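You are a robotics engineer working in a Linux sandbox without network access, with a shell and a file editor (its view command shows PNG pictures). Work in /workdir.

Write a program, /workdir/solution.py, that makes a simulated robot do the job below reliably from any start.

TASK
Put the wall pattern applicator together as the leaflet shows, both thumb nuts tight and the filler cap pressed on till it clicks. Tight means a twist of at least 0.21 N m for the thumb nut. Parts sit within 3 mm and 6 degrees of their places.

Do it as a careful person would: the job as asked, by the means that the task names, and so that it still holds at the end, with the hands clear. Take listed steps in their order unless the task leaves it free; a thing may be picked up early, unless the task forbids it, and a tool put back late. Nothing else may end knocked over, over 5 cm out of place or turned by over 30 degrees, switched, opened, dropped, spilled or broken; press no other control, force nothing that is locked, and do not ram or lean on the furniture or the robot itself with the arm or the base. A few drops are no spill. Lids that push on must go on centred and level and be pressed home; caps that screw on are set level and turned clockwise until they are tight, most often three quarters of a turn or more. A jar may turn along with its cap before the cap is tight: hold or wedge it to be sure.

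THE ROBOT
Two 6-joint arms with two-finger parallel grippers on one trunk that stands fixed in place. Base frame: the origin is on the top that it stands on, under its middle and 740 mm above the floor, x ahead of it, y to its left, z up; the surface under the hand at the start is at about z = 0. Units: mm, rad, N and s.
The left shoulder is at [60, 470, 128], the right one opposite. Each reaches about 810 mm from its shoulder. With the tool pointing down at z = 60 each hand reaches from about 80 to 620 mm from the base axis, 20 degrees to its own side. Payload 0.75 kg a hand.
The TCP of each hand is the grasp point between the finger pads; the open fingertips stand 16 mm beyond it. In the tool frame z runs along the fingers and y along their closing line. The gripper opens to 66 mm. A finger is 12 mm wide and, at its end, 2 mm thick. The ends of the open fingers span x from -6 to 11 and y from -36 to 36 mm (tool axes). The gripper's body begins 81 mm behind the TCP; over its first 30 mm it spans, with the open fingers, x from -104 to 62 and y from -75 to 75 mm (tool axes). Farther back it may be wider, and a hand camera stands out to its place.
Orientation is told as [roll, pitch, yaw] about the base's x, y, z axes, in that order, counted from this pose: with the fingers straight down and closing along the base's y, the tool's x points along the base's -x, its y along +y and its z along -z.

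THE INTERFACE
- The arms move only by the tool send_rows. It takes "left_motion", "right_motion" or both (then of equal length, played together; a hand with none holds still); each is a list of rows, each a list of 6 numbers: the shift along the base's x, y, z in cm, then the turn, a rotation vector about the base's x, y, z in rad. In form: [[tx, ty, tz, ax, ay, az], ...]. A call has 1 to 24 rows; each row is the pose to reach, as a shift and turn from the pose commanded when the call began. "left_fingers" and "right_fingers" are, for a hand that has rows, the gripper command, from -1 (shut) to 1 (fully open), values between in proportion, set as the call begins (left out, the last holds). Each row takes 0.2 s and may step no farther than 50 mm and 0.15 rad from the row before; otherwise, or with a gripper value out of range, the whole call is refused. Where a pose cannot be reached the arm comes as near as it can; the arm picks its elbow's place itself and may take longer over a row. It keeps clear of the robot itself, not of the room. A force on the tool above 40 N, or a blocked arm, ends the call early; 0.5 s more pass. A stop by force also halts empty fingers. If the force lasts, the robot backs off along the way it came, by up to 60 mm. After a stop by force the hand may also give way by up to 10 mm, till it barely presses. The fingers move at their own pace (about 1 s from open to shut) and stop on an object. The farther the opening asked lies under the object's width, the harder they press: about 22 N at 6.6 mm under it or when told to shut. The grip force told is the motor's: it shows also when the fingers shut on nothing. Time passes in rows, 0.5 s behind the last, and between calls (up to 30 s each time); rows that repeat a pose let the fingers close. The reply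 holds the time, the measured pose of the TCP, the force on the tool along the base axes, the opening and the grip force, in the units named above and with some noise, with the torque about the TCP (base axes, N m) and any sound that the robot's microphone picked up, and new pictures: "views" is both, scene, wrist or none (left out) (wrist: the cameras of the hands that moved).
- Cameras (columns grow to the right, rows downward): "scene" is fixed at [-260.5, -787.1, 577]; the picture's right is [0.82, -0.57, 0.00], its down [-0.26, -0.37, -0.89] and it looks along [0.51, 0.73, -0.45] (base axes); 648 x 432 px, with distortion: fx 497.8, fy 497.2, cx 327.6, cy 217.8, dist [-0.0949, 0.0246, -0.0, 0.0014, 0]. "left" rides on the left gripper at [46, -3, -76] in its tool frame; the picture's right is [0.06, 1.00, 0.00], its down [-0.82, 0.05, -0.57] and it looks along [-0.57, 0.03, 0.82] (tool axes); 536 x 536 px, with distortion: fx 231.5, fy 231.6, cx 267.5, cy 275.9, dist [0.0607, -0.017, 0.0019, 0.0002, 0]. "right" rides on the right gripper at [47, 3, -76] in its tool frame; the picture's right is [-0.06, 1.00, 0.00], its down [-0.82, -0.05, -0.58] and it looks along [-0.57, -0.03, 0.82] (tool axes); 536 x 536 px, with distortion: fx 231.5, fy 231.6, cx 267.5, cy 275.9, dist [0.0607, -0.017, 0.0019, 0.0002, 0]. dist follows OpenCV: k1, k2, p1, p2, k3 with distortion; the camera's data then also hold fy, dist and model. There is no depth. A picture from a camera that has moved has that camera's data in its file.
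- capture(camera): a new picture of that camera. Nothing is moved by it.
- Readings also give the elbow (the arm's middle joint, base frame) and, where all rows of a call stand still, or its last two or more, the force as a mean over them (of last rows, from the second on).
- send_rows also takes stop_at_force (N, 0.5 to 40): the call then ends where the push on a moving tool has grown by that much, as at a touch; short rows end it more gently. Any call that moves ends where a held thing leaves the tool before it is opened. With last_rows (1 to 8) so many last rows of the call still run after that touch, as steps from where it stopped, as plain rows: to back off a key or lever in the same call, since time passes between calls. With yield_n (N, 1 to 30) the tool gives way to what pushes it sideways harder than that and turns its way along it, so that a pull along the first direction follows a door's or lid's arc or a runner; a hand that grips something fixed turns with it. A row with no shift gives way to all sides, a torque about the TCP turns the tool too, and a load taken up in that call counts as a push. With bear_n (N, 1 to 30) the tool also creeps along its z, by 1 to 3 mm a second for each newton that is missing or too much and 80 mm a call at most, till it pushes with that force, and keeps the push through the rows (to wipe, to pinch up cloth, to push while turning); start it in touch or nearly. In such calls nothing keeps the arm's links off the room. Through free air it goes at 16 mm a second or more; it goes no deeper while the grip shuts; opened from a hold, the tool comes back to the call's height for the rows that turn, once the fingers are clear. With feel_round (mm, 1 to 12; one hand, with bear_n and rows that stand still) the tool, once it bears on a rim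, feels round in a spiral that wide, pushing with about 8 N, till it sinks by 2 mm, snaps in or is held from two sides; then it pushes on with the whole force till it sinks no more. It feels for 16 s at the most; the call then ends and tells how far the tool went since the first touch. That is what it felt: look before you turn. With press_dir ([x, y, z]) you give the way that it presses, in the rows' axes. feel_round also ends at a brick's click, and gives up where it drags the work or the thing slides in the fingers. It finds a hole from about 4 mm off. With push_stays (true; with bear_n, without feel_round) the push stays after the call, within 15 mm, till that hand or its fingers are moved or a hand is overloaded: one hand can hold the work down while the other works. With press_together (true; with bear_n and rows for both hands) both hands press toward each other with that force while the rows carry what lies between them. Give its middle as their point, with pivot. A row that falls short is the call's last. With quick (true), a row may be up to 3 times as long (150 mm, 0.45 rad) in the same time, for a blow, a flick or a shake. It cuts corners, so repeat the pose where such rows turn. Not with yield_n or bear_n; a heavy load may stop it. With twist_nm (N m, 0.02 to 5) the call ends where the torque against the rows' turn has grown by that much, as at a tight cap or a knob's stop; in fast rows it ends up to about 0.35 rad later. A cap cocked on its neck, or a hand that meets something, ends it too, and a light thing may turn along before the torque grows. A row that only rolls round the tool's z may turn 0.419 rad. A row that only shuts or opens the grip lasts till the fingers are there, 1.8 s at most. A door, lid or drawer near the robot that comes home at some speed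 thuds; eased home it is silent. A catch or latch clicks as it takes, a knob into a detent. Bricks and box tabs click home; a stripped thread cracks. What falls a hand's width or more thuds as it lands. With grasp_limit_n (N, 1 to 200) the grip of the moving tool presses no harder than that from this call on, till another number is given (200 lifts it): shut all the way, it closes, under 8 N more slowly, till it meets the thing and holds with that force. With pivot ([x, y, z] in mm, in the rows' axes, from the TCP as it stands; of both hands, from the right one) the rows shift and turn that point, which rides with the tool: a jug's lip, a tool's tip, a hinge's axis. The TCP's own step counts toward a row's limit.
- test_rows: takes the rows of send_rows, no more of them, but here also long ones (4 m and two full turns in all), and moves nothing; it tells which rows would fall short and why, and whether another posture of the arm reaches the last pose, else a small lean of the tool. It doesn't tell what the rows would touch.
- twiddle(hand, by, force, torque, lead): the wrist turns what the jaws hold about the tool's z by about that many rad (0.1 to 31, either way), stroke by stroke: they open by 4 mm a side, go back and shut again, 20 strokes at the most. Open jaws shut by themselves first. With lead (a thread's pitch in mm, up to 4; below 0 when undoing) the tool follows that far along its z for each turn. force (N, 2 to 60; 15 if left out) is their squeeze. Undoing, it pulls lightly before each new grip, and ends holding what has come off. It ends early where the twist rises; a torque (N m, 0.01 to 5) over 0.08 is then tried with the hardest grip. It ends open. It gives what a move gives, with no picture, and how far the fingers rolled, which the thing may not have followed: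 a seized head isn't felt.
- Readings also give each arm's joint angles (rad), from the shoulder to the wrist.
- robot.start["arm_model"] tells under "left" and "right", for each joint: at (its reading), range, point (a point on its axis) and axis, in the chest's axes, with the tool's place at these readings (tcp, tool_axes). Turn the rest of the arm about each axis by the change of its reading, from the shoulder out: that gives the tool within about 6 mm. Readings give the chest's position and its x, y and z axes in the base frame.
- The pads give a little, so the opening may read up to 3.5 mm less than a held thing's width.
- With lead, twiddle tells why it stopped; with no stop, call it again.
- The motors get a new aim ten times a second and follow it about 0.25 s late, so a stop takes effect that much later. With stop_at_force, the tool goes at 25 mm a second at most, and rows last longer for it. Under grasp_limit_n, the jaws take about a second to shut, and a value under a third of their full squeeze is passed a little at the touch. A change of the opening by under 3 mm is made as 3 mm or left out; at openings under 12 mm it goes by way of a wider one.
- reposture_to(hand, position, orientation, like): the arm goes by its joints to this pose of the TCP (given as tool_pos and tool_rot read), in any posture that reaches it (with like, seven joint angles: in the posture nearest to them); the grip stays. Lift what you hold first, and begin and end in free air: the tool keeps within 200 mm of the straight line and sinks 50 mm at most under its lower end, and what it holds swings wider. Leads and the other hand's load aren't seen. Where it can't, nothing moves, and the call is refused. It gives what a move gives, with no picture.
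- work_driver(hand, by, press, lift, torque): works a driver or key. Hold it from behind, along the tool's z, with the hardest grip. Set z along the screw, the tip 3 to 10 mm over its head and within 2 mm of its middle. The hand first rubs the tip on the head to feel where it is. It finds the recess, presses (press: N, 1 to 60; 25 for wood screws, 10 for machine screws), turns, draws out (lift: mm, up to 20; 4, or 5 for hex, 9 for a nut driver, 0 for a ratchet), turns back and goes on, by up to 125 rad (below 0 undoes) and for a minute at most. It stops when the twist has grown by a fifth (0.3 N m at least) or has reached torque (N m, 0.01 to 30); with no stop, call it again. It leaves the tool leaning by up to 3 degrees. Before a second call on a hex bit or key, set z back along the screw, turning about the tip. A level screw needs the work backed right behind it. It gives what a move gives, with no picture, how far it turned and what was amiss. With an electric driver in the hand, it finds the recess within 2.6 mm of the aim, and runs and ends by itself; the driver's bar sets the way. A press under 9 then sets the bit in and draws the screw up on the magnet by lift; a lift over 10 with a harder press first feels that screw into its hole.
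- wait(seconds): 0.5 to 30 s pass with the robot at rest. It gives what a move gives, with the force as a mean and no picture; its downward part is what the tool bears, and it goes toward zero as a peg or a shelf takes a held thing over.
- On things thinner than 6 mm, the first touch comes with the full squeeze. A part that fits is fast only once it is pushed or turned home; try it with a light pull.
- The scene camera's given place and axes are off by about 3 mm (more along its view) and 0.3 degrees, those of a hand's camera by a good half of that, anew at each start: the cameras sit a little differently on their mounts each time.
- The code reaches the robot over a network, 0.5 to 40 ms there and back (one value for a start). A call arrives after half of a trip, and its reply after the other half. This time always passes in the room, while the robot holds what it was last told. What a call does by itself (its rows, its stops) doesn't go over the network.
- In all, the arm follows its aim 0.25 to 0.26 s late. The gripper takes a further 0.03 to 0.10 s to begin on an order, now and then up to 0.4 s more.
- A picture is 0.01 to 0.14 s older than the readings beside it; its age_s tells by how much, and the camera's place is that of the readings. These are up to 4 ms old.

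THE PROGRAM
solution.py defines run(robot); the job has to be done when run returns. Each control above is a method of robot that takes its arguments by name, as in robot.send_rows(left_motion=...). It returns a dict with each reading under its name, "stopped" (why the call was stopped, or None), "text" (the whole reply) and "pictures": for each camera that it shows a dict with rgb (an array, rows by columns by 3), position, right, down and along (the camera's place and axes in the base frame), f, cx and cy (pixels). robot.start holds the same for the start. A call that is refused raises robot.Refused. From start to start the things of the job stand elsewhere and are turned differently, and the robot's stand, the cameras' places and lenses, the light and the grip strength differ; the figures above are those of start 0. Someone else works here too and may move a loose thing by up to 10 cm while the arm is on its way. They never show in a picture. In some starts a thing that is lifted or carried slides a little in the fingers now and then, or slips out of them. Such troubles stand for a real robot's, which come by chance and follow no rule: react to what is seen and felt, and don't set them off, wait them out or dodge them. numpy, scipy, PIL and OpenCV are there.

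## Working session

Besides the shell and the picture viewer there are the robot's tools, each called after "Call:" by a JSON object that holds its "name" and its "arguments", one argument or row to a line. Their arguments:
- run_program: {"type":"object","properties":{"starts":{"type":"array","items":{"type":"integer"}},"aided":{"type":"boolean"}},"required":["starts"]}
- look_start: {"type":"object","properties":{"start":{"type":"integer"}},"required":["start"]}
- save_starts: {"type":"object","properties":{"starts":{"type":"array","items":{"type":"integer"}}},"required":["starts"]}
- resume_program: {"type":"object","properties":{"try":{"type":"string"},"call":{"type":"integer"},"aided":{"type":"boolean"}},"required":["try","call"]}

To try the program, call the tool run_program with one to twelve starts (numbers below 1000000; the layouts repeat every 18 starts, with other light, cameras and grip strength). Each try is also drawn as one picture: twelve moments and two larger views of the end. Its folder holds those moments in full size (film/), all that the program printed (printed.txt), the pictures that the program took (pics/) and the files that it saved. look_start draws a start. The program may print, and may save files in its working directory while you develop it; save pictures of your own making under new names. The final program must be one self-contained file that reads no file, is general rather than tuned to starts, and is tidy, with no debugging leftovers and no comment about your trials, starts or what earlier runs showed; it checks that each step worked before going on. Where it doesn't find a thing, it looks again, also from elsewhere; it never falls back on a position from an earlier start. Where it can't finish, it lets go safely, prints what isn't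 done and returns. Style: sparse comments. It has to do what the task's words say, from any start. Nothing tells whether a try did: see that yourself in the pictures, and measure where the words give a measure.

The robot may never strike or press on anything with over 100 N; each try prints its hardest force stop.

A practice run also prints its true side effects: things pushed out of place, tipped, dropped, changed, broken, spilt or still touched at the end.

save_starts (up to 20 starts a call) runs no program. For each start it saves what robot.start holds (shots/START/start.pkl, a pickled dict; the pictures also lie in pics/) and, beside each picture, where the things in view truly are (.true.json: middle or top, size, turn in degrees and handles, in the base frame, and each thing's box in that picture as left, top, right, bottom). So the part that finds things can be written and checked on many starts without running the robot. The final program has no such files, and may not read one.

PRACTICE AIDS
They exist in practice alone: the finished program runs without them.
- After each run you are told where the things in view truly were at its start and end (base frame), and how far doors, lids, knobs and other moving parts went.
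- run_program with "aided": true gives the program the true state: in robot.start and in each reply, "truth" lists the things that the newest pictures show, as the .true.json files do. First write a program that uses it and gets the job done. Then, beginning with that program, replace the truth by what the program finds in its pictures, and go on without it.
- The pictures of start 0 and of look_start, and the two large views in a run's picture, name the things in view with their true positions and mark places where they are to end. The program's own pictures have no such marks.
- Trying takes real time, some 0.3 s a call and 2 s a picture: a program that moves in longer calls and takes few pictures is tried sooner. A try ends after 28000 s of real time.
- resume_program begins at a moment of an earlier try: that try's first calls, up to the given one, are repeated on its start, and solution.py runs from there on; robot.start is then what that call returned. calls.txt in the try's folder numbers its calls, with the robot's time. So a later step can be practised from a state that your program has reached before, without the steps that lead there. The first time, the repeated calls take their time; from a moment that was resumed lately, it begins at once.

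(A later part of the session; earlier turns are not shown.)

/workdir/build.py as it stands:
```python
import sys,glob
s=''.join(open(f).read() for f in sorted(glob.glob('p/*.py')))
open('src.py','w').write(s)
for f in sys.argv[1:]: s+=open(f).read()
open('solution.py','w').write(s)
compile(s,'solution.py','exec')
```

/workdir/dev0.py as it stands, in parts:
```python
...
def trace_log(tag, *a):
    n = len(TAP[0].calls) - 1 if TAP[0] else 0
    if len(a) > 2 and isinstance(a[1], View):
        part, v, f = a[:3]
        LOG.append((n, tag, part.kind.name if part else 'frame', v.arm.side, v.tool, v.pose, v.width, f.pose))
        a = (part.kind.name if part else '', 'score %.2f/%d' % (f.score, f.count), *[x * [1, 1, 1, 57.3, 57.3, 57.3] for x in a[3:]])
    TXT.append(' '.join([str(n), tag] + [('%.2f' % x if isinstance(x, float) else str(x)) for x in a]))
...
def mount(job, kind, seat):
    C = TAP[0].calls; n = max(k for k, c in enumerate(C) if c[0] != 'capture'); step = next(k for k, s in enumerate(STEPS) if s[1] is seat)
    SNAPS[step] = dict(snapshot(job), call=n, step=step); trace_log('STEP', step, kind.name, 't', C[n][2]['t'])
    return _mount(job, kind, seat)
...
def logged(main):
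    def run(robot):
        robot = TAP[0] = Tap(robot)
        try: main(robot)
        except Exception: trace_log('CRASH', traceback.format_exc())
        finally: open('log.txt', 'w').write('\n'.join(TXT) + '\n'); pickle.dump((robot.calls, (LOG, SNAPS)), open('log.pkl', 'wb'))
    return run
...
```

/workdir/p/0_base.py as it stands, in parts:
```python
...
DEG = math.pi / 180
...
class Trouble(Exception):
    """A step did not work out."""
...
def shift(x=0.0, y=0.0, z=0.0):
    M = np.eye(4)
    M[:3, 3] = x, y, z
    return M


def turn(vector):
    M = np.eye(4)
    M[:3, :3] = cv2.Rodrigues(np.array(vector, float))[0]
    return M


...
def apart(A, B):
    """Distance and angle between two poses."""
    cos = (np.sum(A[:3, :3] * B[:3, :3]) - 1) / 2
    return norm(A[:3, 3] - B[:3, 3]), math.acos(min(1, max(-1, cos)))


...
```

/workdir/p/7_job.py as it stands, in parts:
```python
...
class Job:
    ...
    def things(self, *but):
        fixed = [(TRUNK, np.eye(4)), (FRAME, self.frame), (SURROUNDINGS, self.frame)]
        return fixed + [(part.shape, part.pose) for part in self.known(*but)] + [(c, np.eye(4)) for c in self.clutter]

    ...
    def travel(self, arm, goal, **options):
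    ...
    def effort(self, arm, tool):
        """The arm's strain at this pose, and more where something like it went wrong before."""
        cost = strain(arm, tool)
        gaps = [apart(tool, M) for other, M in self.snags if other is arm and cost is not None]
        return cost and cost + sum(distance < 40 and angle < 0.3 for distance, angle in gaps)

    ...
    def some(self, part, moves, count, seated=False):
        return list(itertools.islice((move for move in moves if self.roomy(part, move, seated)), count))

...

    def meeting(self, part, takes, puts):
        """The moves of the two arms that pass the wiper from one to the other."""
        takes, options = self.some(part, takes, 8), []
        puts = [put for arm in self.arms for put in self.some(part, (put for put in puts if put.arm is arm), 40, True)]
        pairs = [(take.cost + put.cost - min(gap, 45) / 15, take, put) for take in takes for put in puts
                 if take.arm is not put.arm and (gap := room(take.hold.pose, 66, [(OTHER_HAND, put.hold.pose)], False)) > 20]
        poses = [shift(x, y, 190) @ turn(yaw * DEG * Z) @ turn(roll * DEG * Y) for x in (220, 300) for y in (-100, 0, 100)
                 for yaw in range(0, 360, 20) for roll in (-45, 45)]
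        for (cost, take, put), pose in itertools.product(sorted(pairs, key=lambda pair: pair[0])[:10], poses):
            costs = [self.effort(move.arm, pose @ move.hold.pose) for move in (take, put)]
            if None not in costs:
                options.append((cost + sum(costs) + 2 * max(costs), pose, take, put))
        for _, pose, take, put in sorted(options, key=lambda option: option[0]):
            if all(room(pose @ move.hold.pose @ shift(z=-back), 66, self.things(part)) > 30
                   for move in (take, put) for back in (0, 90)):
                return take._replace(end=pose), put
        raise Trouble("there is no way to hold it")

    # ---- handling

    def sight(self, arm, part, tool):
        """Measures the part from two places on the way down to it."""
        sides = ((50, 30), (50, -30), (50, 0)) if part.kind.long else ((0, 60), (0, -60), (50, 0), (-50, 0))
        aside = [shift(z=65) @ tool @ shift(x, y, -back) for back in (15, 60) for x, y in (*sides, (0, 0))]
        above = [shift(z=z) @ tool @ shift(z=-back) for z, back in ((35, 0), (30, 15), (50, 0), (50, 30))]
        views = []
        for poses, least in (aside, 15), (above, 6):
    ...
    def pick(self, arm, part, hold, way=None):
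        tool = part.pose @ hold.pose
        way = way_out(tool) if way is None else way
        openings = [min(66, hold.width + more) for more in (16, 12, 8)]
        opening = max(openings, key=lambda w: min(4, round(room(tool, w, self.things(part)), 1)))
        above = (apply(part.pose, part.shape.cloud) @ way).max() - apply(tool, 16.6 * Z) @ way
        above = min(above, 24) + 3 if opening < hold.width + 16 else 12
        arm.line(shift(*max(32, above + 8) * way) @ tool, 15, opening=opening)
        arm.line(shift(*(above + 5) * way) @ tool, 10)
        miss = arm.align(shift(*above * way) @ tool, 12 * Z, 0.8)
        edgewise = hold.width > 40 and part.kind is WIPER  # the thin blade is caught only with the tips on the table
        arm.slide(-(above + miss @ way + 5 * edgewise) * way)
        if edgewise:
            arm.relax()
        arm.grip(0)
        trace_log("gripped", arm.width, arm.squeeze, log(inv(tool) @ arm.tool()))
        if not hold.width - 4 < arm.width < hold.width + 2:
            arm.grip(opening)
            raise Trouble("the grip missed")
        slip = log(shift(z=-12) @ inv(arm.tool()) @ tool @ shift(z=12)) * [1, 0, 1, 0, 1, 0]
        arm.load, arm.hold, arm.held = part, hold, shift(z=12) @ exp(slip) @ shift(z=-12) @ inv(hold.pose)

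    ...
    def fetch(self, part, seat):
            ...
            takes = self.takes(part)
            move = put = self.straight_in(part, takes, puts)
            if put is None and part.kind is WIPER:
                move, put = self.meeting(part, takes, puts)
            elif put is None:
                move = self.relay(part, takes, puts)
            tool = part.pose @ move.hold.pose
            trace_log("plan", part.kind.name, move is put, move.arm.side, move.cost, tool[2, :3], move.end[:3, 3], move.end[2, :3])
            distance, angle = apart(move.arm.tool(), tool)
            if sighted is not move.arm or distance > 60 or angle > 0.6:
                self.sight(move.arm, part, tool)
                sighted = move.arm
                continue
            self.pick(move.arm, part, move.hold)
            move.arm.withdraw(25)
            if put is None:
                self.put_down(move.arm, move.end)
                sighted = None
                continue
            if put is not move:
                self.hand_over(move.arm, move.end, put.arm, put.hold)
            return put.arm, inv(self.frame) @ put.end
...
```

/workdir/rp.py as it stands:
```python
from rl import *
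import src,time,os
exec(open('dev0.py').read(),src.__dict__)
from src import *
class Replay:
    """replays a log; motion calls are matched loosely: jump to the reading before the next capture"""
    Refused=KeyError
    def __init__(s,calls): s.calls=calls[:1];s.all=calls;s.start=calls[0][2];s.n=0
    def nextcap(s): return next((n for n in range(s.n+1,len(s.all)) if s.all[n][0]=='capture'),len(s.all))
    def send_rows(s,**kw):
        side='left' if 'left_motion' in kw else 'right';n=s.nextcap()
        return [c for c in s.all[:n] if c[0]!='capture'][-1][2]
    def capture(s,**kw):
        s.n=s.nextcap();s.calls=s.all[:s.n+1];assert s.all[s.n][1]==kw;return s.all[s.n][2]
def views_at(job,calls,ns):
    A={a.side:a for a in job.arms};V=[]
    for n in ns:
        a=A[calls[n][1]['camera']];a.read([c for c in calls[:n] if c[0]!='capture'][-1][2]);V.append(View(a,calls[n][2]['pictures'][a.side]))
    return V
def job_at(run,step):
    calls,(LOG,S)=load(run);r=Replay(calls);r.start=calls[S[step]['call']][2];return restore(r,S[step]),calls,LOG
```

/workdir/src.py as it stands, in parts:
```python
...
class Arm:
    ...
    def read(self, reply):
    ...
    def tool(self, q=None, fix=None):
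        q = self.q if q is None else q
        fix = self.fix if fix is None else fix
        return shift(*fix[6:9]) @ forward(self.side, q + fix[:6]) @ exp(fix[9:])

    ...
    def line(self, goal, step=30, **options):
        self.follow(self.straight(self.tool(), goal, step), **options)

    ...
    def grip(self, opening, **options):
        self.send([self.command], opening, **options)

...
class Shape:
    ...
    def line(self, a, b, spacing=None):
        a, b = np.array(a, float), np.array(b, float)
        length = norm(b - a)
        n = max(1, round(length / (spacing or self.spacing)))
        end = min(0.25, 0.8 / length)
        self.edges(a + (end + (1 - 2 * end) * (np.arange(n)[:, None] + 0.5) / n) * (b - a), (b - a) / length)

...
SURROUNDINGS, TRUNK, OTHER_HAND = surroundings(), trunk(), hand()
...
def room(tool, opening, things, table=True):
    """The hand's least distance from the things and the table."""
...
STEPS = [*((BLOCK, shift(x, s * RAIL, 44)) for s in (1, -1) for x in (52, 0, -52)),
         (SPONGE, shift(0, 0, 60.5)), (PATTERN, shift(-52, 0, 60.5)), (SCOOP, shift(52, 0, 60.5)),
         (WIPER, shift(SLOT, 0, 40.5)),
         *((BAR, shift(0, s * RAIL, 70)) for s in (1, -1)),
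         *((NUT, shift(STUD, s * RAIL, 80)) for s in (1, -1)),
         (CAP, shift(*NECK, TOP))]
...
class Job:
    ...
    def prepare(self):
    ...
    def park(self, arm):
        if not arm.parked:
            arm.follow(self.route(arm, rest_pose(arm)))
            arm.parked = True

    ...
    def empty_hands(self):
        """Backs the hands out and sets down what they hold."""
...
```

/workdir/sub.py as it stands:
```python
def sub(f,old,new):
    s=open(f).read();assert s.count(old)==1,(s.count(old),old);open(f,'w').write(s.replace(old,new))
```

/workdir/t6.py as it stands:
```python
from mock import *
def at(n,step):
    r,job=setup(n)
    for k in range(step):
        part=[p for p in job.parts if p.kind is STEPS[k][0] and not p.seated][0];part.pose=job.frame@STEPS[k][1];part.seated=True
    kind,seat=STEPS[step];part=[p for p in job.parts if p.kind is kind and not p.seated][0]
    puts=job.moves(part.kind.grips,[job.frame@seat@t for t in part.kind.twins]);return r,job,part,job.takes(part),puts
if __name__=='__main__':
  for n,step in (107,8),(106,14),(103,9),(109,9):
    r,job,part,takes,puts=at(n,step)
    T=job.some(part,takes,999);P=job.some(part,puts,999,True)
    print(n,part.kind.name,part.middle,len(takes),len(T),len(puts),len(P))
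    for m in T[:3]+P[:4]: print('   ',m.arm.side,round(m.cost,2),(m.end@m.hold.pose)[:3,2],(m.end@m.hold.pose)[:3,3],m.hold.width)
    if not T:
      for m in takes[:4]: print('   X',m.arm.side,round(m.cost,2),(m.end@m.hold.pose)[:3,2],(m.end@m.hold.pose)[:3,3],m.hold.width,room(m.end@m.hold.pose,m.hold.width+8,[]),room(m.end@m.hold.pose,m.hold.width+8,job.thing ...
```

```bash
cd /workdir && python3 - <<'E'
from sub import sub
J='p/7_job.py'
s=open(J).read()
a=s.index("    def meeting(self");b=s.index("    # ---- handling")
s=s[:a]+'''    def meeting(self, part, takes, puts):
        """The moves of the two arms that pass the wiper from one to the other."""
        takes, puts, options = self.some(part, takes, 8), self.some(part, puts, None, True), []
        pairs = [(take.cost + put.cost - min(gap, 45) / 15, take, put) for take in takes for put in puts
                 if take.arm is not put.arm and (gap := room(take.hold.pose, 66, [(OTHER_HAND, put.hold.pose)], False)) > 20]
        for x, y, yaw, roll in itertools.product((220, 300), (-100, 0, 100), range(0, 360, 20), (-45, 45)):
            pose, known = shift(x, y, 190) @ turn(yaw * DEG * Z) @ turn(roll * DEG * Y), {}
            for cost, *pair in pairs:
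                for move in pair:
                    if id(move) not in known:
                        known[id(move)] = self.effort(move.arm, pose @ move.hold.pose)
                costs = [known[id(move)] for move in pair]
                if None not in costs:
                    options.append((cost + sum(costs) + 2 * max(costs), pose, *pair))
        for _, pose, take, put in sorted(options, key=lambda option: option[0]):
            if all(room(pose @ move.hold.pose @ shift(z=-back), 66, self.things(part)) > 30
                   for move in (take, put) for back in (0, 90)):
                return take._replace(end=pose), put
        raise Trouble("there is no way to hold it")

'''+s[b:]
open(J,'w').write(s)
sub(J,"""            distance, angle = apart(move.arm.tool(), tool)
            if sighted is not move.arm or distance > 60 or angle > 0.6:
                self.sight(move.arm, part, tool)
                sighted = move.arm
                continue
""","""            distance, angle = apart(sighted[1], tool) if sighted and sighted[0] is move.arm else (np.inf, 0)
            if distance > 25 or angle > 0.6:
                self.sight(move.arm, part, tool)
                sighted = move.arm, tool
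                continue
""")
sub(J,"""        arm.line(shift(*max(32, above + 8) * way) @ tool, 15, opening=opening)
""","""        arm.grip(opening)
        self.travel(arm, shift(*max(28, above + 8) * way) @ tool)
        self.goal = arm, tool
""")
E
python3 build.py dev0.py; cat > t7.py <<'E'
from t6 import *
for n in 103,106,109,111,114,115,116,117:
    r,job,part,takes,puts=at(n,9)
    t=time.time()
    try: take,put=job.meeting(part,takes,puts)
    except Trouble as e: print('   ',e);continue
    print(n,'%.0fs'%(time.time()-t),take.end[:3,3],'axis',take.end[:3,1],[(m.arm.side,round(m.cost,1),(take.end@m.hold.pose)[:3,2],m.hold.pose[1,3].round()) for m in (take,put)],room(take.hold.pose, 66, [(OTHER_HAND, put.hold.pose)], False),(put.end@put.hold.pose)[:3,2])
E
python3 t7.py 2>&1 | sed 's/np.float64//g'| tail -30
```

```text
103 1s [ 220. -100.  190.] axis [ 0.34 -0.94  0.  ] [('right', (1.6), array([ 0.57,  0.21, -0.8 ]), (33.0)), ('left', (1.3), array([-0.4 , -0.68, -0.61]), (-29.0))] 20.883206436599863 [ 0.   -0.5  -0.87]
106 1s [300.   0. 190.] axis [0.98 0.17 0.  ] [('right', (1.6), array([-0.1 ,  0.59, -0.8 ]), (-33.0)), ('left', (1.3), array([-0.39, -0.69, -0.61]), (33.0))] 22.35856715035053 [-0.01  0.5  -0.87]
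109 1s [300.   0. 190.] axis [0.98 0.17 0.  ] [('right', (1.5), array([-0.1 ,  0.59, -0.8 ]), (-33.0)), ('left', (1.7), array([-0.39, -0.69, -0.61]), (33.0))] 22.35856715035053 [-0.   -0.5  -0.87]
111 1s [300.   0. 190.] axis [0.98 0.17 0.  ] [('right', (2.3), array([-0.1 ,  0.59, -0.8 ]), (-33.0)), ('left', (1.7), array([-0.39, -0.69, -0.61]), (33.0))] 22.35856715035053 [ 0.   -0.5  -0.87]
114 1s [ 220. -100.  190.] axis [ 0.34 -0.94  0.  ] [('right', (2.8), array([ 0.57,  0.21, -0.8 ]), (33.0)), ('left', (1.3), array([-0.4 , -0.68, -0.61]), (-29.0))] 20.883206436599863 [-0.   -0.5  -0.87]
115 1s [300.   0. 190.] axis [0.98 0.17 0.  ] [('right', (2.4), array([-0.1 ,  0.59, -0.8 ]), (-33.0)), ('left', (1.6), array([-0.39, -0.69, -0.61]), (33.0))] 22.35856715035053 [-0.   -0.5  -0.87]
116 1s [ 220. -100.  190.] axis [ 0.34 -0.94  0.  ] [('right', (1.6), array([ 0.57,  0.21, -0.8 ]), (33.0)), ('left', (1.3), array([-0.4 , -0.68, -0.61]), (-29.0))] 20.883206436599863 [-0.   -0.5  -0.87]
117 1s [ 220. -100.  190.] axis [ 0.34 -0.94  0.  ] [('right', (1.8), array([ 0.57,  0.21, -0.8 ]), (33.0)), ('left', (1.2), array([-0.4 , -0.68, -0.61]), (-29.0))] 20.883206436599863 [-0.   -0.5  -0.87]
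```

```bash
cd /workdir && cat > dev1.py <<'E'
def main(robot):
    job = Job(robot); job.prepare()
    for kind, seat in STEPS:
        try: job.mount(kind, seat)
        except Trouble as e: print('FAILED', kind.name, e); trace_log('FAILED', kind.name, e); job.empty_hands()
    for arm in job.arms: job.park(arm)
run = logged(main)
E
python3 build.py dev0.py dev1.py;(seq 100 117 | OMP_NUM_THREADS=1 timeout 570 xargs -P2 -n1 python3 mock.py) 2>&1 | sed 's/np.float64//g' | grep -v '^ *$' | cut -c1-330 | tail -45
```

```text
100 sim 852s cpu 16s 0:LL 1:rrLL 2:rrLL 3:RR 4:RR 5:RR 6:LL 7:LL 8:LL 9:RR 10:LL 11:RR 12:rrLL 13:rrRR 14:RR {}
101 sim 876s cpu 16s 0:rrLL 1:rrLL 2:LL 3:rrLL 4:RR 5:RR 6:LL 7:LL 8:LL 9:RR 10:rrLL 11:RR 12:LL 13:RR 14:LL {}
102 sim 877s cpu 17s 0:LL 1:rrLL 2:rrLL 3:RR 4:RR 5:rrLL 6:LL 7:LL 8:LL 9:RR 10:rrLL 11:RR 12:rrLL 13:RR 14:RR {2: ((-0.6), 'right', array([83.,  5., 44.]), 'pick', 'pick')}
103 sim 876s cpu 17s 0:LL 1:LL 2:rrLL 3:RR 4:RR 5:RR 6:LL 7:LL 8:LL 9:rr 10:rrLL 11:RR 12:rrLL 13:rrRR 14:RR {9: ((-2.0), 'right', array([ 390., -217.,   15.]), 'pick', 'pick')}
104 sim 858s cpu 15s 0:LL 1:rrLL 2:rrLL 3:RR 4:RR 5:RR 6:LL 7:LL 8:LL 9:RR 10:rrLL 11:RR 12:rrLL 13:RR 14:RR {}
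105 sim 843s cpu 15s 0:LL 1:rrLL 2:rrLL 3:RR 4:rrRR 5:RR 6:LL 7:LL 8:LL 9:RR 10:rrLL 11:RR 12:LL 13:RR 14:RR {}
107 sim 806s cpu 14s 0:LL 1:rrLL 2:rrLL 3:RR 4:RR 5:RR 6:LL 7:LL 8:LL 9:RR 10:RR 11:RR 12:rrLL 13:RR 14:RR {}
106 sim 960s cpu 20s 0:LL 1:LL 2:LL 3:LL 4:rrLL 5:rrLL 6:LL 7:LL 8:LL 9:rr 10:rrLL 11:RR 12:LL 13:rrLL 14:llLL {9: ((-2.1), 'right', array([ 198., -302.,   15.]), 'pick', 'pick')}
108 sim 858s cpu 14s 0:rrLL 1:rrLL 2:rrLL 3:RR 4:RR 5:RR 6:LL 7:LL 8:LL 9:RR 10:LL 11:RR 12:LL 13:rrRR 14:RR {}
109 sim 881s cpu 17s 0:LL 1:rrLL 2:rrLL 3:RR 4:RR 5:RR 6:LL 7:LL 8:LL 9:rr 10:rrLL 11:RR 12:rrLL 13:RR 14:RR {9: ((-1.8), 'right', array([ 534., -310.,   15.]), 'pick', 'fetch')}
110 sim 760s cpu 13s 0:LL 1:LL 2:rrLL 3:RR 4:RR 5:RR 6:LL 7:LL 8:LL 9:RR 10:RR 11:RR 12:rrLL 13:RR 14:RR {}
111 sim 854s cpu 18s 0:rrLL 1:rrLL 2:rrLL 3:RR 4:RR 5:RR 6:LL 7:LL 8:LL 9:rr 10:LL 11:RR 12:LL 13:RR 14:RR {9: ((-2.5), 'right', array([ 520., -128.,   14.]), 'pick', 'fetch')}
112 sim 793s cpu 13s 0:LL 1:LL 2:rrLL 3:RR 4:RR 5:RR 6:LL 7:LL 8:LL 9:RR 10:rrLL 11:RR 12:rrLL 13:RR 14:RR {}
113 sim 811s cpu 14s 0:rrLL 1:LL 2:rrLL 3:RR 4:RR 5:RR 6:LL 7:LL 8:LL 9:RR 10:LL 11:RR 12:rrLL 13:RR 14:LL {}
114 sim 903s cpu 19s 0:rrLL 1:rrLL 2:rrLL 3:RR 4:RR 5:RR 6:LL 7:LL 8:LL 9:rr 10:LL 11:RR 12:rrLL 13:RR 14:RR {9: ((-1.5), 'right', array([ 581., -203.,   15.]), 'pick', 'fetch')}
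115 sim 744s cpu 14s 0:LL 1:LL 2:LL 3:RR 4:RR 5:RR 6:LL 7:LL 8:LL 9:rr 10:LL 11:RR 12:rrLL 13:RR 14:LL {9: ((-1.9), 'right', array([ 358., -176.,   15.]), 'pick', 'fetch')}
116 sim 880s cpu 17s 0:rrLL 1:rrLL 2:rrLL 3:RR 4:RR 5:RR 6:LL 7:LL 8:LL 9:rr 10:LL 11:RR 12:rrLL 13:RR 14:RR {9: ((-1.4), 'right', array([ 553., -316.,   15.]), 'pick', 'fetch')}
117 sim 746s cpu 14s 0:LL 1:llLL 2:RR 3:RR 4:RR 5:RR 6:LL 7:LL 8:LL 9:rr 10:RR 11:RR 12:RR 13:RR 14:RR {9: ((-2.0), 'right', array([ 476., -348.,   15.]), 'pick', 'fetch')}
```

Call:
{"name": "run_program", "arguments": {
  "starts": [0,1,3,5,9,16],
  "aided": true
}}

```text
start 0: the program ran to its end; ended at 1911 s after 1015 calls; force stops 0; side effects: pr cap is still touched; picture: runs/024_start0/film.png
truly, at the start (base frame, mm): bearing block middle [219.0, -264.0, 13.0], turned 48.0 degrees; bearing block middle [549.0, -219.0, 13.0], turned -92.0 degrees; bearing block middle [115.0, -191.0, 13.0], turned -117.0 degrees; bearing block middle [62.0, -175.0, 13.0], turned -22.0 degrees; bearing block middle [322.0, -322.0, 13.0], turned -143.0 degrees; bearing block middle [384.0, -97.0, 13.0], turned -116.0 degrees; pattern roller middle [351.0, 375.0, 40.0], turned -90.0 degrees; sponge roller middle [441.0, 375.0, 40.0], turned -90.0 degrees; scoop roller middle [261.0, 375.0, 40.0], turned -90.0 degrees; keeper bar middle [436.0, -403.0, 5.0], turned 70.0 degrees; keeper bar middle [299.0, -157.0, 5.0], turned -165.0 degrees; paint wiper middle [461.0, -210.0, 28.0], turned -90.0 degrees; thumb nut middle [610.0, -180.0, 8.0], turned 58.0 degrees; thumb nut middle [135.0, 62.0, 8.0], turned 88.0 degrees; filler cap middle [584.0, -39.0, 8.0], turned -50.0 degrees; applicator frame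 middle [387.0, 80.0, 48.0], turned -90.0 degrees
truly, at the end (base frame, mm): bearing block middle [314.0, -24.0, 58.0], turned -93.0 degrees; bearing block middle [366.0, -26.0, 58.0], turned -93.0 degrees; pattern roller middle [268.0, 85.0, 70.0], turned -93.0 degrees; sponge roller middle [320.0, 82.0, 70.0], turned -93.0 degrees; scoop roller middle [372.0, 79.0, 70.0], turned -93.0 degrees; keeper bar middle [315.0, -25.0, 76.0], turned 87.0 degrees; keeper bar middle [325.0, 189.0, 92.0], turned -92.0 degrees; paint wiper middle [407.0, 78.0, 72.0], turned -93.0 degrees; thumb nut middle [123.0, 41.0, 8.0], turned 117.0 degrees; filler cap middle [253.0, -553.0, 286.0], turned -122.0 degrees; concealed hinge middle [282.0, -587.0, 26.0], turned -90.0 degrees; concealed hinge middle [282.0, -493.0, 26.0], turned -90.0 degrees; hinge damper middle [400.0, -540.0, 11.0], turned -90.0 degrees; hinge damper middle [400.0, -600.0, 11.0], turned -90.0 degrees; arm cover middle [465.0, -540.0, 7.0], turned -90.0 degrees; arm cover middle [465.0, -600.0, 7.0], turned -90.0 degrees
FAILED thumb nut it is not where it was
FAILED thumb nut it does not go in
FAILED filler cap there is no clear way

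start 1: the program ran to its end; ended at 1887 s after 1021 calls; force stops 0; side effects: none; picture: runs/024_start1/film.png
truly, at the start (base frame, mm): bearing block middle [313.0, -227.0, 13.0], turned -23.0 degrees; bearing block middle [357.0, -192.0, 13.0], turned -46.0 degrees; bearing block middle [397.0, -317.0, 13.0], turned 131.0 degrees; bearing block middle [161.0, -12.0, 13.0], turned -98.0 degrees; bearing block middle [196.0, -125.0, 13.0], turned -136.0 degrees; bearing block middle [414.0, -453.0, 13.0], turned -17.0 degrees; pattern roller middle [350.0, 325.0, 40.0], turned -90.0 degrees; sponge roller middle [440.0, 325.0, 40.0], turned -90.0 degrees; scoop roller middle [260.0, 325.0, 40.0], turned -90.0 degrees; keeper bar middle [136.0, -228.0, 5.0], turned 97.0 degrees; keeper bar middle [205.0, -402.0, 5.0], turned -110.0 degrees; paint wiper middle [563.0, -280.0, 5.0], turned -135.0 degrees; thumb nut middle [181.0, -322.0, 8.0], turned -124.0 degrees; thumb nut middle [519.0, -135.0, 8.0], turned 17.0 degrees; filler cap middle [151.0, -76.0, 8.0], turned -43.0 degrees; applicator frame middle [387.0, 30.0, 48.0], turned -90.0 degrees
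truly, at the end (base frame, mm): bearing block middle [144.0, 91.0, 63.0], turned 130.0 degrees; bearing block middle [222.0, 157.0, 82.0], turned -50.0 degrees; bearing block middle [183.0, 124.0, 72.0], turned -50.0 degrees; pattern roller middle [210.0, 9.0, 67.0], turned -50.0 degrees; sponge roller middle [251.0, 40.0, 77.0], turned -50.0 degrees; scoop roller middle [290.0, 73.0, 87.0], turned 130.0 degrees; keeper bar middle [180.0, 122.0, 90.0], turned -50.0 degrees; keeper bar middle [318.0, -43.0, 90.0], turned -50.0 degrees; paint wiper middle [563.0, -280.0, 5.0], turned -135.0 degrees; thumb nut middle [295.0, -61.0, 98.0], turned -151.0 degrees; thumb nut middle [159.0, 104.0, 98.0], turned 65.0 degrees; filler cap middle [438.0, -12.0, 14.0], turned -47.0 degrees; concealed hinge middle [283.0, -543.0, 26.0], turned -90.0 degrees; concealed hinge middle [283.0, -637.0, 26.0], turned -90.0 degrees; hinge damper middle [400.0, -590.0, 11.0], turned -90.0 degrees; hinge damper middle [400.0, -650.0, 11.0], turned -90.0 degrees
FAILED wiper there is no way to hold it
FAILED thumb nut there is no way to hold it
FAILED thumb nut it is not where it was
FAILED filler cap there is no way to hold it

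start 3: the program ran to its end; ended at 2007 s after 1079 calls; force stops 0; side effects: pr nut0 is still touched; picture: runs/024_start3/film.png
truly, at the start (base frame, mm): bearing block middle [357.0, -97.0, 13.0], turned 49.0 degrees; bearing block middle [136.0, -375.0, 13.0], turned -124.0 degrees; bearing block middle [361.0, -305.0, 13.0], turned 160.0 degrees; bearing block middle [23.0, -191.0, 13.0], turned 79.0 degrees; bearing block middle [151.0, -208.0, 13.0], turned -150.0 degrees; bearing block middle [329.0, -153.0, 13.0], turned 160.0 degrees; pattern roller middle [300.0, 375.0, 40.0], turned -90.0 degrees; sponge roller middle [390.0, 375.0, 40.0], turned -90.0 degrees; scoop roller middle [210.0, 375.0, 40.0], turned -90.0 degrees; keeper bar middle [253.0, -294.0, 13.0], turned -86.0 degrees; keeper bar middle [262.0, -142.0, 5.0], turned -154.0 degrees; paint wiper middle [519.0, -100.0, 5.0], turned -86.0 degrees; thumb nut middle [341.0, -209.0, 8.0], turned 22.0 degrees; thumb nut middle [29.0, -107.0, 8.0], turned -104.0 degrees; filler cap middle [100.0, -321.0, 8.0], turned -66.0 degrees; applicator frame middle [337.0, 80.0, 48.0], turned -90.0 degrees
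truly, at the end (base frame, mm): bearing block middle [136.0, -375.0, 13.0], turned -124.0 degrees; pattern roller middle [227.0, 78.0, 105.0], turned -79.0 degrees; sponge roller middle [277.0, 88.0, 105.0], turned -81.0 degrees; scoop roller middle [328.0, 96.0, 105.0], turned -81.0 degrees; keeper bar middle [290.0, -3.0, 164.0], turned 99.0 degrees; keeper bar middle [260.0, 188.0, 73.0], turned 99.0 degrees; paint wiper middle [519.0, -100.0, 5.0], turned -86.0 degrees; thumb nut middle [264.0, -3.0, 173.0], turned -70.0 degrees; thumb nut middle [234.0, 190.0, 85.0], turned -96.0 degrees; filler cap middle [100.0, -321.0, 8.0], turned -66.0 degrees; applicator frame middle [348.0, 92.0, 93.0], turned -81.0 degrees; concealed hinge middle [233.0, -493.0, 26.0], turned -90.0 degrees; concealed hinge middle [233.0, -587.0, 26.0], turned -90.0 degrees; hinge damper middle [350.0, -540.0, 11.0], turned -90.0 degrees; hinge damper middle [350.0, -600.0, 11.0], turned -90.0 degrees; arm cover middle [415.0, -540.0, 7.0], turned -90.0 degrees
FAILED bearing block the arm fell short
FAILED wiper there is no way to hold it
FAILED thumb nut it is not where it was
FAILED thumb nut there is no clear way
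FAILED filler cap the arm fell short

start 5: the program ran to its end; ended at 1605 s after 907 calls; force stops 0; side effects: none; picture: runs/024_start5/film.png
truly, at the start (base frame, mm): bearing block middle [291.0, -213.0, 13.0], turned 69.0 degrees; bearing block middle [409.0, -108.0, 13.0], turned -55.0 degrees; bearing block middle [99.0, 36.0, 13.0], turned -20.0 degrees; bearing block middle [520.0, -79.0, 13.0], turned 94.0 degrees; bearing block middle [416.0, -231.0, 13.0], turned -9.0 degrees; pattern roller middle [351.0, 375.0, 40.0], turned -90.0 degrees; sponge roller middle [441.0, 375.0, 40.0], turned -90.0 degrees; scoop roller middle [261.0, 375.0, 40.0], turned -90.0 degrees; keeper bar middle [102.0, -193.0, 5.0], turned 160.0 degrees; keeper bar middle [347.0, -337.0, 9.0], turned 9.0 degrees; paint wiper middle [461.0, -210.0, 28.0], turned -90.0 degrees; thumb nut middle [349.0, -95.0, 8.0], turned -47.0 degrees; thumb nut middle [193.0, -308.0, 8.0], turned -124.0 degrees; filler cap middle [270.0, -107.0, 8.0], turned 139.0 degrees; applicator frame middle [387.0, 80.0, 48.0], turned -90.0 degrees; applicator leaflet middle [634.0, 270.0, 133.0], turned -90.0 degrees
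truly, at the end (base frame, mm): bearing block middle [367.0, -27.0, 57.0], turned 90.0 degrees; bearing block middle [504.0, -349.0, 13.0], turned 93.0 degrees; bearing block middle [368.0, 187.0, 57.0], turned 90.0 degrees; bearing block middle [122.0, 66.0, 10.0], turned -176.0 degrees; bearing block middle [416.0, -231.0, 13.0], turned -9.0 degrees; pattern roller middle [261.0, 80.0, 60.0], turned -96.0 degrees; sponge roller middle [318.0, 81.0, 61.0], turned -89.0 degrees; scoop roller middle [368.0, 79.0, 61.0], turned -90.0 degrees; keeper bar middle [315.0, 187.0, 77.0], turned 90.0 degrees; keeper bar middle [347.0, -337.0, 9.0], turned 9.0 degrees; paint wiper middle [402.0, 79.0, 63.0], turned -90.0 degrees; thumb nut middle [288.0, -27.0, 88.0], turned -134.0 degrees; filler cap middle [435.0, 30.0, 64.0], turned -174.0 degrees; concealed hinge middle [282.0, -587.0, 26.0], turned -90.0 degrees; concealed hinge middle [282.0, -493.0, 26.0], turned -90.0 degrees; hinge damper middle [400.0, -540.0, 11.0], turned -90.0 degrees
FAILED bearing block there is no clear way
FAILED bearing block there is no way to hold it
FAILED bearing block there is no way to hold it
FAILED keeper bar there is no way to hold it

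start 9: the program ran to its end; ended at 2434 s after 1286 calls; force stops 21, the hardest at 62 N; side effects: none; picture: runs/024_start9/film.png
truly, at the start (base frame, mm): bearing block middle [83.0, -38.0, 13.0], turned -145.0 degrees; bearing block middle [329.0, -416.0, 13.0], turned 113.0 degrees; bearing block middle [4.0, -313.0, 13.0], turned -132.0 degrees; bearing block middle [202.0, -244.0, 13.0], turned 3.0 degrees; bearing block middle [130.0, -44.0, 13.0], turned 37.0 degrees; bearing block middle [104.0, -86.0, 13.0], turned -11.0 degrees; pattern roller middle [301.0, 225.0, 40.0], turned -90.0 degrees; sponge roller middle [391.0, 225.0, 40.0], turned -90.0 degrees; scoop roller middle [211.0, 225.0, 40.0], turned -90.0 degrees; keeper bar middle [60.0, -261.0, 5.0], turned 77.0 degrees; keeper bar middle [349.0, -511.0, 5.0], turned -6.0 degrees; paint wiper middle [478.0, -314.0, 5.0], turned 98.0 degrees; thumb nut middle [331.0, -259.0, 8.0], turned -84.0 degrees; thumb nut middle [252.0, -409.0, 8.0], turned -74.0 degrees; filler cap middle [279.0, -288.0, 8.0], turned 69.0 degrees; applicator frame middle [337.0, -70.0, 48.0], turned -90.0 degrees
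truly, at the end (base frame, mm): bearing block middle [215.0, 162.0, 110.0], turned -113.0 degrees; bearing block middle [87.0, -10.0, 63.0], turned 67.0 degrees; bearing block middle [264.0, 142.0, 108.0], turned 67.0 degrees; bearing block middle [168.0, 182.0, 111.0], turned -113.0 degrees; pattern roller middle [127.0, 84.0, 91.0], turned -113.0 degrees; sponge roller middle [175.0, 64.0, 90.0], turned -113.0 degrees; scoop roller middle [223.0, 44.0, 88.0], turned -113.0 degrees; keeper bar middle [215.0, 158.0, 127.0], turned -113.0 degrees; keeper bar middle [134.0, -35.0, 79.0], turned 67.0 degrees; paint wiper middle [255.0, 31.0, 89.0], turned 67.0 degrees; thumb nut middle [190.0, 166.0, 140.0], turned -13.0 degrees; thumb nut middle [129.0, -154.0, 8.0], turned 125.0 degrees; filler cap middle [357.0, -140.0, 14.0], turned 91.0 degrees; applicator frame middle [242.0, 41.0, 75.0], turned -113.0 degrees; concealed hinge middle [232.0, -643.0, 26.0], turned -90.0 degrees; hinge damper middle [350.0, -690.0, 11.0], turned -90.0 degrees
FAILED thumb nut it does not go in
FAILED thumb nut it is not where it was
FAILED filler cap there is no way to hold it

start 16: the program ran to its end; ended at 2846 s after 1600 calls; force stops 13, the hardest at 59 N; side effects: none; picture: runs/024_start16/film.png
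truly, at the start (base frame, mm): bearing block middle [299.0, 8.0, 13.0], turned 150.0 degrees; bearing block middle [168.0, 60.0, 13.0], turned -117.0 degrees; bearing block middle [157.0, 230.0, 13.0], turned 78.0 degrees; bearing block middle [413.0, 2.0, 13.0], turned -68.0 degrees; bearing block middle [593.0, -30.0, 13.0], turned -84.0 degrees; bearing block middle [29.0, -75.0, 13.0], turned 68.0 degrees; pattern roller middle [350.0, 475.0, 40.0], turned -90.0 degrees; sponge roller middle [440.0, 475.0, 40.0], turned -90.0 degrees; scoop roller middle [260.0, 475.0, 40.0], turned -90.0 degrees; keeper bar middle [311.0, -165.0, 13.0], turned 94.0 degrees; keeper bar middle [308.0, -237.0, 13.0], turned -87.0 degrees; paint wiper middle [225.0, -301.0, 5.0], turned 180.0 degrees; thumb nut middle [363.0, -82.0, 8.0], turned 166.0 degrees; thumb nut middle [177.0, 6.0, 8.0], turned -46.0 degrees; filler cap middle [681.0, 34.0, 8.0], turned 28.0 degrees; applicator frame middle [387.0, 180.0, 48.0], turned -90.0 degrees
truly, at the end (base frame, mm): pattern roller middle [333.0, 52.0, 72.0], turned 133.0 degrees; sponge roller middle [371.0, 87.0, 72.0], turned 133.0 degrees; scoop roller middle [409.0, 122.0, 73.0], turned 133.0 degrees; keeper bar middle [299.0, 166.0, 76.0], turned -48.0 degrees; keeper bar middle [443.0, 9.0, 96.0], turned 133.0 degrees; paint wiper middle [434.0, 144.0, 74.0], turned 133.0 degrees; thumb nut middle [423.0, -7.0, 108.0], turned 174.0 degrees; thumb nut middle [278.0, 149.0, 89.0], turned -33.0 degrees; filler cap middle [239.0, -3.0, 8.0], turned 93.0 degrees; concealed hinge middle [283.0, -487.0, 26.0], turned -90.0 degrees; concealed hinge middle [283.0, -393.0, 26.0], turned -90.0 degrees; hinge damper middle [400.0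, -500.0, 11.0], turned -90.0 degrees; hinge damper middle [400.0, -440.0, 11.0], turned -90.0 degrees; arm cover middle [465.0, -500.0, 7.0], turned -90.0 degrees; spice cupboard door middle [400.0, -760.0, 18.0], turned -90.0 degrees; arm cover middle [465.0, -440.0, 7.0], turned -90.0 degrees
FAILED thumb nut stopped in row 3 (left hand): the force on the tool passed its limit at 44 N (the readings are from after the stop); the commanded pose is now the measured one
FAILED thumb nut it is nowhere to be seen
FAILED filler cap stopped in row 3 (left hand): the force on the tool passed its limit at 44 N (the readings are from after the stop); the commanded pose is now the measured one
```

```bash
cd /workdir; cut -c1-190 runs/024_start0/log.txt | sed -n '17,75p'
```

```text
71 STEP 0 bearing block t 121.00
71 plan bearing block False right 0.79 [-0. -0. -1.] [160.   0.   0.] [0. 0. 1.]
76 pick bearing block score 0.89/294 [ 1.15  1.48 -0.84  0.15  0.11  0.3 ]
76 plan bearing block False right 0.33 [-0. -0. -1.] [160.   0.   0.] [0. 0. 1.]
83 gripped 13.60 22.10 [ 0.03 -0.79  1.28  0.    0.   -0.01]
87 load bearing block score 0.88/78 [-0.07  0.   -0.12 -0.01 -0.61  0.04]
94 put [ 1.09  5.43 -0.03] [-0.5 -1.4  8.9]
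97 plan bearing block True left 0.09 [-0.  0. -1.] [365.13 183.41  44.  ] [0. 0. 1.]
104 pick bearing block score 0.85/295 [ 1.45  0.08  2.62 -0.35 -1.48  0.19]
104 plan bearing block True left 0.09 [-0.03 -0.01 -1.  ] [365.13 183.41  44.  ] [0. 0. 1.]
111 gripped 13.30 22.20 [ 1.03 -0.67  1.19 -0.01  0.   -0.  ]
114 load bearing block score 0.84/70 [ 0.11  0.01  0.21  0.01 -0.22 -0.02]
114 frame  score 0.79/109 [ 0.65  0.13 -0.19  0.07  0.07  0.02]
117 aligned [-0.09 -0.55 -0.  ] [0.04 0.   0.14]
118 entered [-0.17 -0.12  7.1   0.04 -0.01  0.17] [0.7 0.9 0.7]
119 sunk [ 0.04 -0.4   3.7   0.05 -0.01  0.18] [-0.4  0.5  6.4]
123 frame  score 0.90/134 [ 0.33  0.25 -0.33 -0.03  0.07  0.14]
123 seen bearing block score 0.84/113 [-0.09 -0.02  1.69 -0.1  -1.01  0.21]
123 truth bearing block [367.0, 187.0, 57.0] yaw 90.0 tilt 0
123 STEP 1 bearing block t 235.00
123 plan bearing block False right 0.75 [ 0. -0. -1.] [160.   0.   0.] [0. 0. 1.]
129 pick bearing block score 0.84/289 [ 0.74  0.93  0.36 -0.82 -1.14  0.36]
129 plan bearing block False right 0.32 [-0.02 -0.02 -1.  ] [160.   0.   0.] [0. 0. 1.]
136 gripped 13.60 22.20 [-0.73  0.46  0.31  0.   -0.   -0.  ]
139 load bearing block score 0.93/83 [-0.16 -0.01 -0.07 -0.04 -0.32  0.03]
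144 put [-0.44 -0.3   0.96] [-0.1 -1.3  7.8]
147 plan bearing block True left 0.12 [-0.  0. -1.] [313.13 183.64  44.  ] [0. 0. 1.]
154 pick bearing block score 0.81/293 [-0.48 -0.06  1.9   0.04  0.23  0.53]
154 plan bearing block True left 0.12 [-0. -0. -1.] [313.13 183.64  44.  ] [0. 0. 1.]
161 gripped 13.30 22.10 [0.76 0.25 0.94 0.   0.   0.  ]
164 slide? bearing block score 0.77/77 [ 0.58  0.03 -0.61 -0.   -1.74  0.  ]
164 load bearing block score 0.77/74 [ 0.22  0.01  0.06  0.01 -0.82 -0.01]
164 frame  score 0.95/130 [ 0.49  0.02 -0.58  0.    0.09  0.08]
167 aligned [ 0.08  0.24 -0.41] [0.1  0.08 0.14]
168 entered [-0.09 -0.18  7.3   0.09  0.09  0.17] [ 1.1 -1.4  1.8]
169 sunk [-0.22  0.2   3.7   0.09  0.09  0.18] [ 1.2 -0.3  1.4]
173 frame  score 0.90/156 [ 0.85  0.11 -0.49  0.    0.03  0.07]
173 seen bearing block score 0.85/110 [-0.03  0.22  1.66 -0.12  0.61  0.2 ]
173 truth bearing block [315.0, 187.0, 57.0] yaw -90.0 tilt 0
173 STEP 2 bearing block t 328.20
173 plan bearing block False right 0.53 [ 0. -0. -1.] [160.   0.   0.] [0. 0. 1.]
179 pick bearing block score 0.77/291 [-0.29 -0.16 -0.03 -0.08 -0.19 -0.22]
179 plan bearing block False right 0.08 [-0. -0. -1.] [160.   0.   0.] [0. 0. 1.]
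186 gripped 13.60 22.40 [ 0.37  0.67  0.87 -0.    0.   -0.01]
189 load bearing block score 0.88/78 [ 0.19 -0.04  0.07  0.01 -0.95 -0.01]
195 put [0.29 5.19 0.95] [0.8 0.9 1.1]
198 plan bearing block True left 0.15 [-0.  0. -1.] [261.13 183.88  44.  ] [0. 0. 1.]
205 pick bearing block score 0.82/291 [-0.54 -0.22  1.45  0.05  0.17  0.55]
205 plan bearing block True left 0.15 [-0. -0. -1.] [261.13 183.88  44.  ] [0. 0. 1.]
212 gripped 13.30 21.60 [ 0.64 -0.65  0.18  0.    0.   -0.  ]
216 slide? bearing block score 0.86/77 [ 0.41  0.02 -1.07 -0.02 -1.65 -0.02]
216 load bearing block score 0.80/74 [-0.04  0.03 -0.21 -0.01 -0.74 -0.  ]
216 frame  score 0.75/163 [ 0.3  -0.15 -0.03 -0.03 -0.07 -0.01]
219 aligned [ 0.04  0.22 -0.34] [0.31 0.1  0.1 ]
220 entered [-0.29  0.14  7.76  0.3   0.11  0.12] [-0.5  0.   1.4]
221 sunk [0.19 0.21 3.56 0.29 0.11 0.14] [0.2 0.4 7.4]
225 frame  score 0.83/200 [ 0.12 -0.19  0.   -0.03 -0.05  0.05]
225 seen bearing block score 0.83/111 [ 0.52 -0.22  1.62 -0.    1.23  0.57]
225 truth bearing block [263.0, 187.0, 57.0] yaw 91.0 tilt 0
```

```bash
cd /workdir && for s in 0 1 3 5 9 16; do echo "== $s"; grep -E "STEP|TROUBLE|CRASH" runs/024_start$s/log.txt | awk '{ if ($2=="STEP") {st=$3} else if (n[st]++<2) {print "step",st,":",$0} }' | cut -c1-170; done
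```

```text
== 0
step 12 : 538 TROUBLE thumb nut stopped in row 10 (left hand): the held thing left the tool; the commanded pose is now the measured one
step 12 : 558 TROUBLE thumb nut it slipped out of the fingers
step 13 : 694 TROUBLE thumb nut it is not where it was
step 13 : 747 TROUBLE thumb nut it is not where it was
step 14 : 970 TROUBLE filler cap it does not go in
step 14 : 972 TROUBLE in empty_hands there is no clear way
== 1
step 9 : 390 TROUBLE wiper there is no way to hold it
step 9 : 393 TROUBLE wiper there is no way to hold it
step 11 : 465 TROUBLE keeper bar the arm fell short
step 12 : 584 TROUBLE thumb nut stopped in row 9 (left hand): the held thing left the tool; the commanded pose is now the measured one
step 12 : 600 TROUBLE thumb nut it slipped out of the fingers
step 13 : 784 TROUBLE thumb nut stopped in row 6 (right hand): the held thing left the tool; the commanded pose is now the measured one
step 13 : 800 TROUBLE thumb nut it slipped out of the fingers
step 14 : 984 TROUBLE filler cap it does not click
step 14 : 991 TROUBLE filler cap it is not where it was
== 3
step 5 : 292 TROUBLE bearing block the arm fell short
step 5 : 296 TROUBLE bearing block the arm fell short
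step 9 : 412 TROUBLE wiper there is no way to hold it
step 9 : 415 TROUBLE wiper there is no way to hold it
step 10 : 450 TROUBLE keeper bar it slipped out of the fingers
step 10 : 452 TROUBLE in empty_hands out of reach
step 11 : 517 TROUBLE keeper bar stopped in row 2 (right hand): it sank and bears again, or is held from two sides; the commanded pose is now the measured one
step 12 : 632 TROUBLE thumb nut stopped in row 7 (left hand): the held thing left the tool; the commanded pose is now the measured one
step 12 : 648 TROUBLE thumb nut it slipped out of the fingers
step 13 : 759 TROUBLE thumb nut there is no way to hold it
step 13 : 928 TROUBLE thumb nut the nut does not get tight
step 14 : 1018 TROUBLE filler cap the arm fell short
step 14 : 1019 TROUBLE in empty_hands out of reach
== 5
step 2 : 166 TROUBLE bearing block out of reach
step 2 : 168 TROUBLE in empty_hands there is no clear way
step 4 : 239 TROUBLE bearing block it is not where it was
step 4 : 250 TROUBLE bearing block there is no way to hold it
step 5 : 271 TROUBLE bearing block there is no way to hold it
step 5 : 273 TROUBLE in empty_hands out of reach
step 11 : 437 TROUBLE keeper bar there is no way to hold it
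step 11 : 440 TROUBLE keeper bar there is no way to hold it
step 12 : 652 TROUBLE thumb nut the nut does not get tight
== 9
step 9 : 381 TROUBLE wiper it slipped out of the fingers
step 12 : 558 TROUBLE thumb nut it does not go in
step 12 : 778 TROUBLE thumb nut the nut does not get tight
step 13 : 988 TROUBLE thumb nut row 1 steps farther than a row can; nothing moved
step 13 : 994 TROUBLE in empty_hands stopped in row 8 (left hand): the force on the tool passed its limit at 54 N (the readings are from after the stop); the commanded po
step 14 : 1160 TROUBLE filler cap there is no clear way
step 14 : 1162 TROUBLE in empty_hands there is no clear way
== 16
step 2 : 123 TROUBLE bearing block it is not where it was
step 9 : 436 TROUBLE wiper the grip missed
step 9 : 493 TROUBLE wiper the grip missed
step 12 : 847 TROUBLE thumb nut the nut does not get tight
step 12 : 867 TROUBLE thumb nut it slipped out of the fingers
step 13 : 1127 TROUBLE thumb nut stopped in row 6 (left hand): the held thing left the tool; the commanded pose is now the measured one
step 13 : 1143 TROUBLE thumb nut it slipped out of the fingers
step 14 : 1382 TROUBLE filler cap stopped in row 6 (left hand): the force on the tool passed its limit at 44 N (the readings are from after the stop); the commanded pose 
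step 14 : 1412 TROUBLE filler cap stopped in row 3 (left hand): the force on the tool passed its limit at 41 N (the readings are from after the stop); the commanded pose 
```

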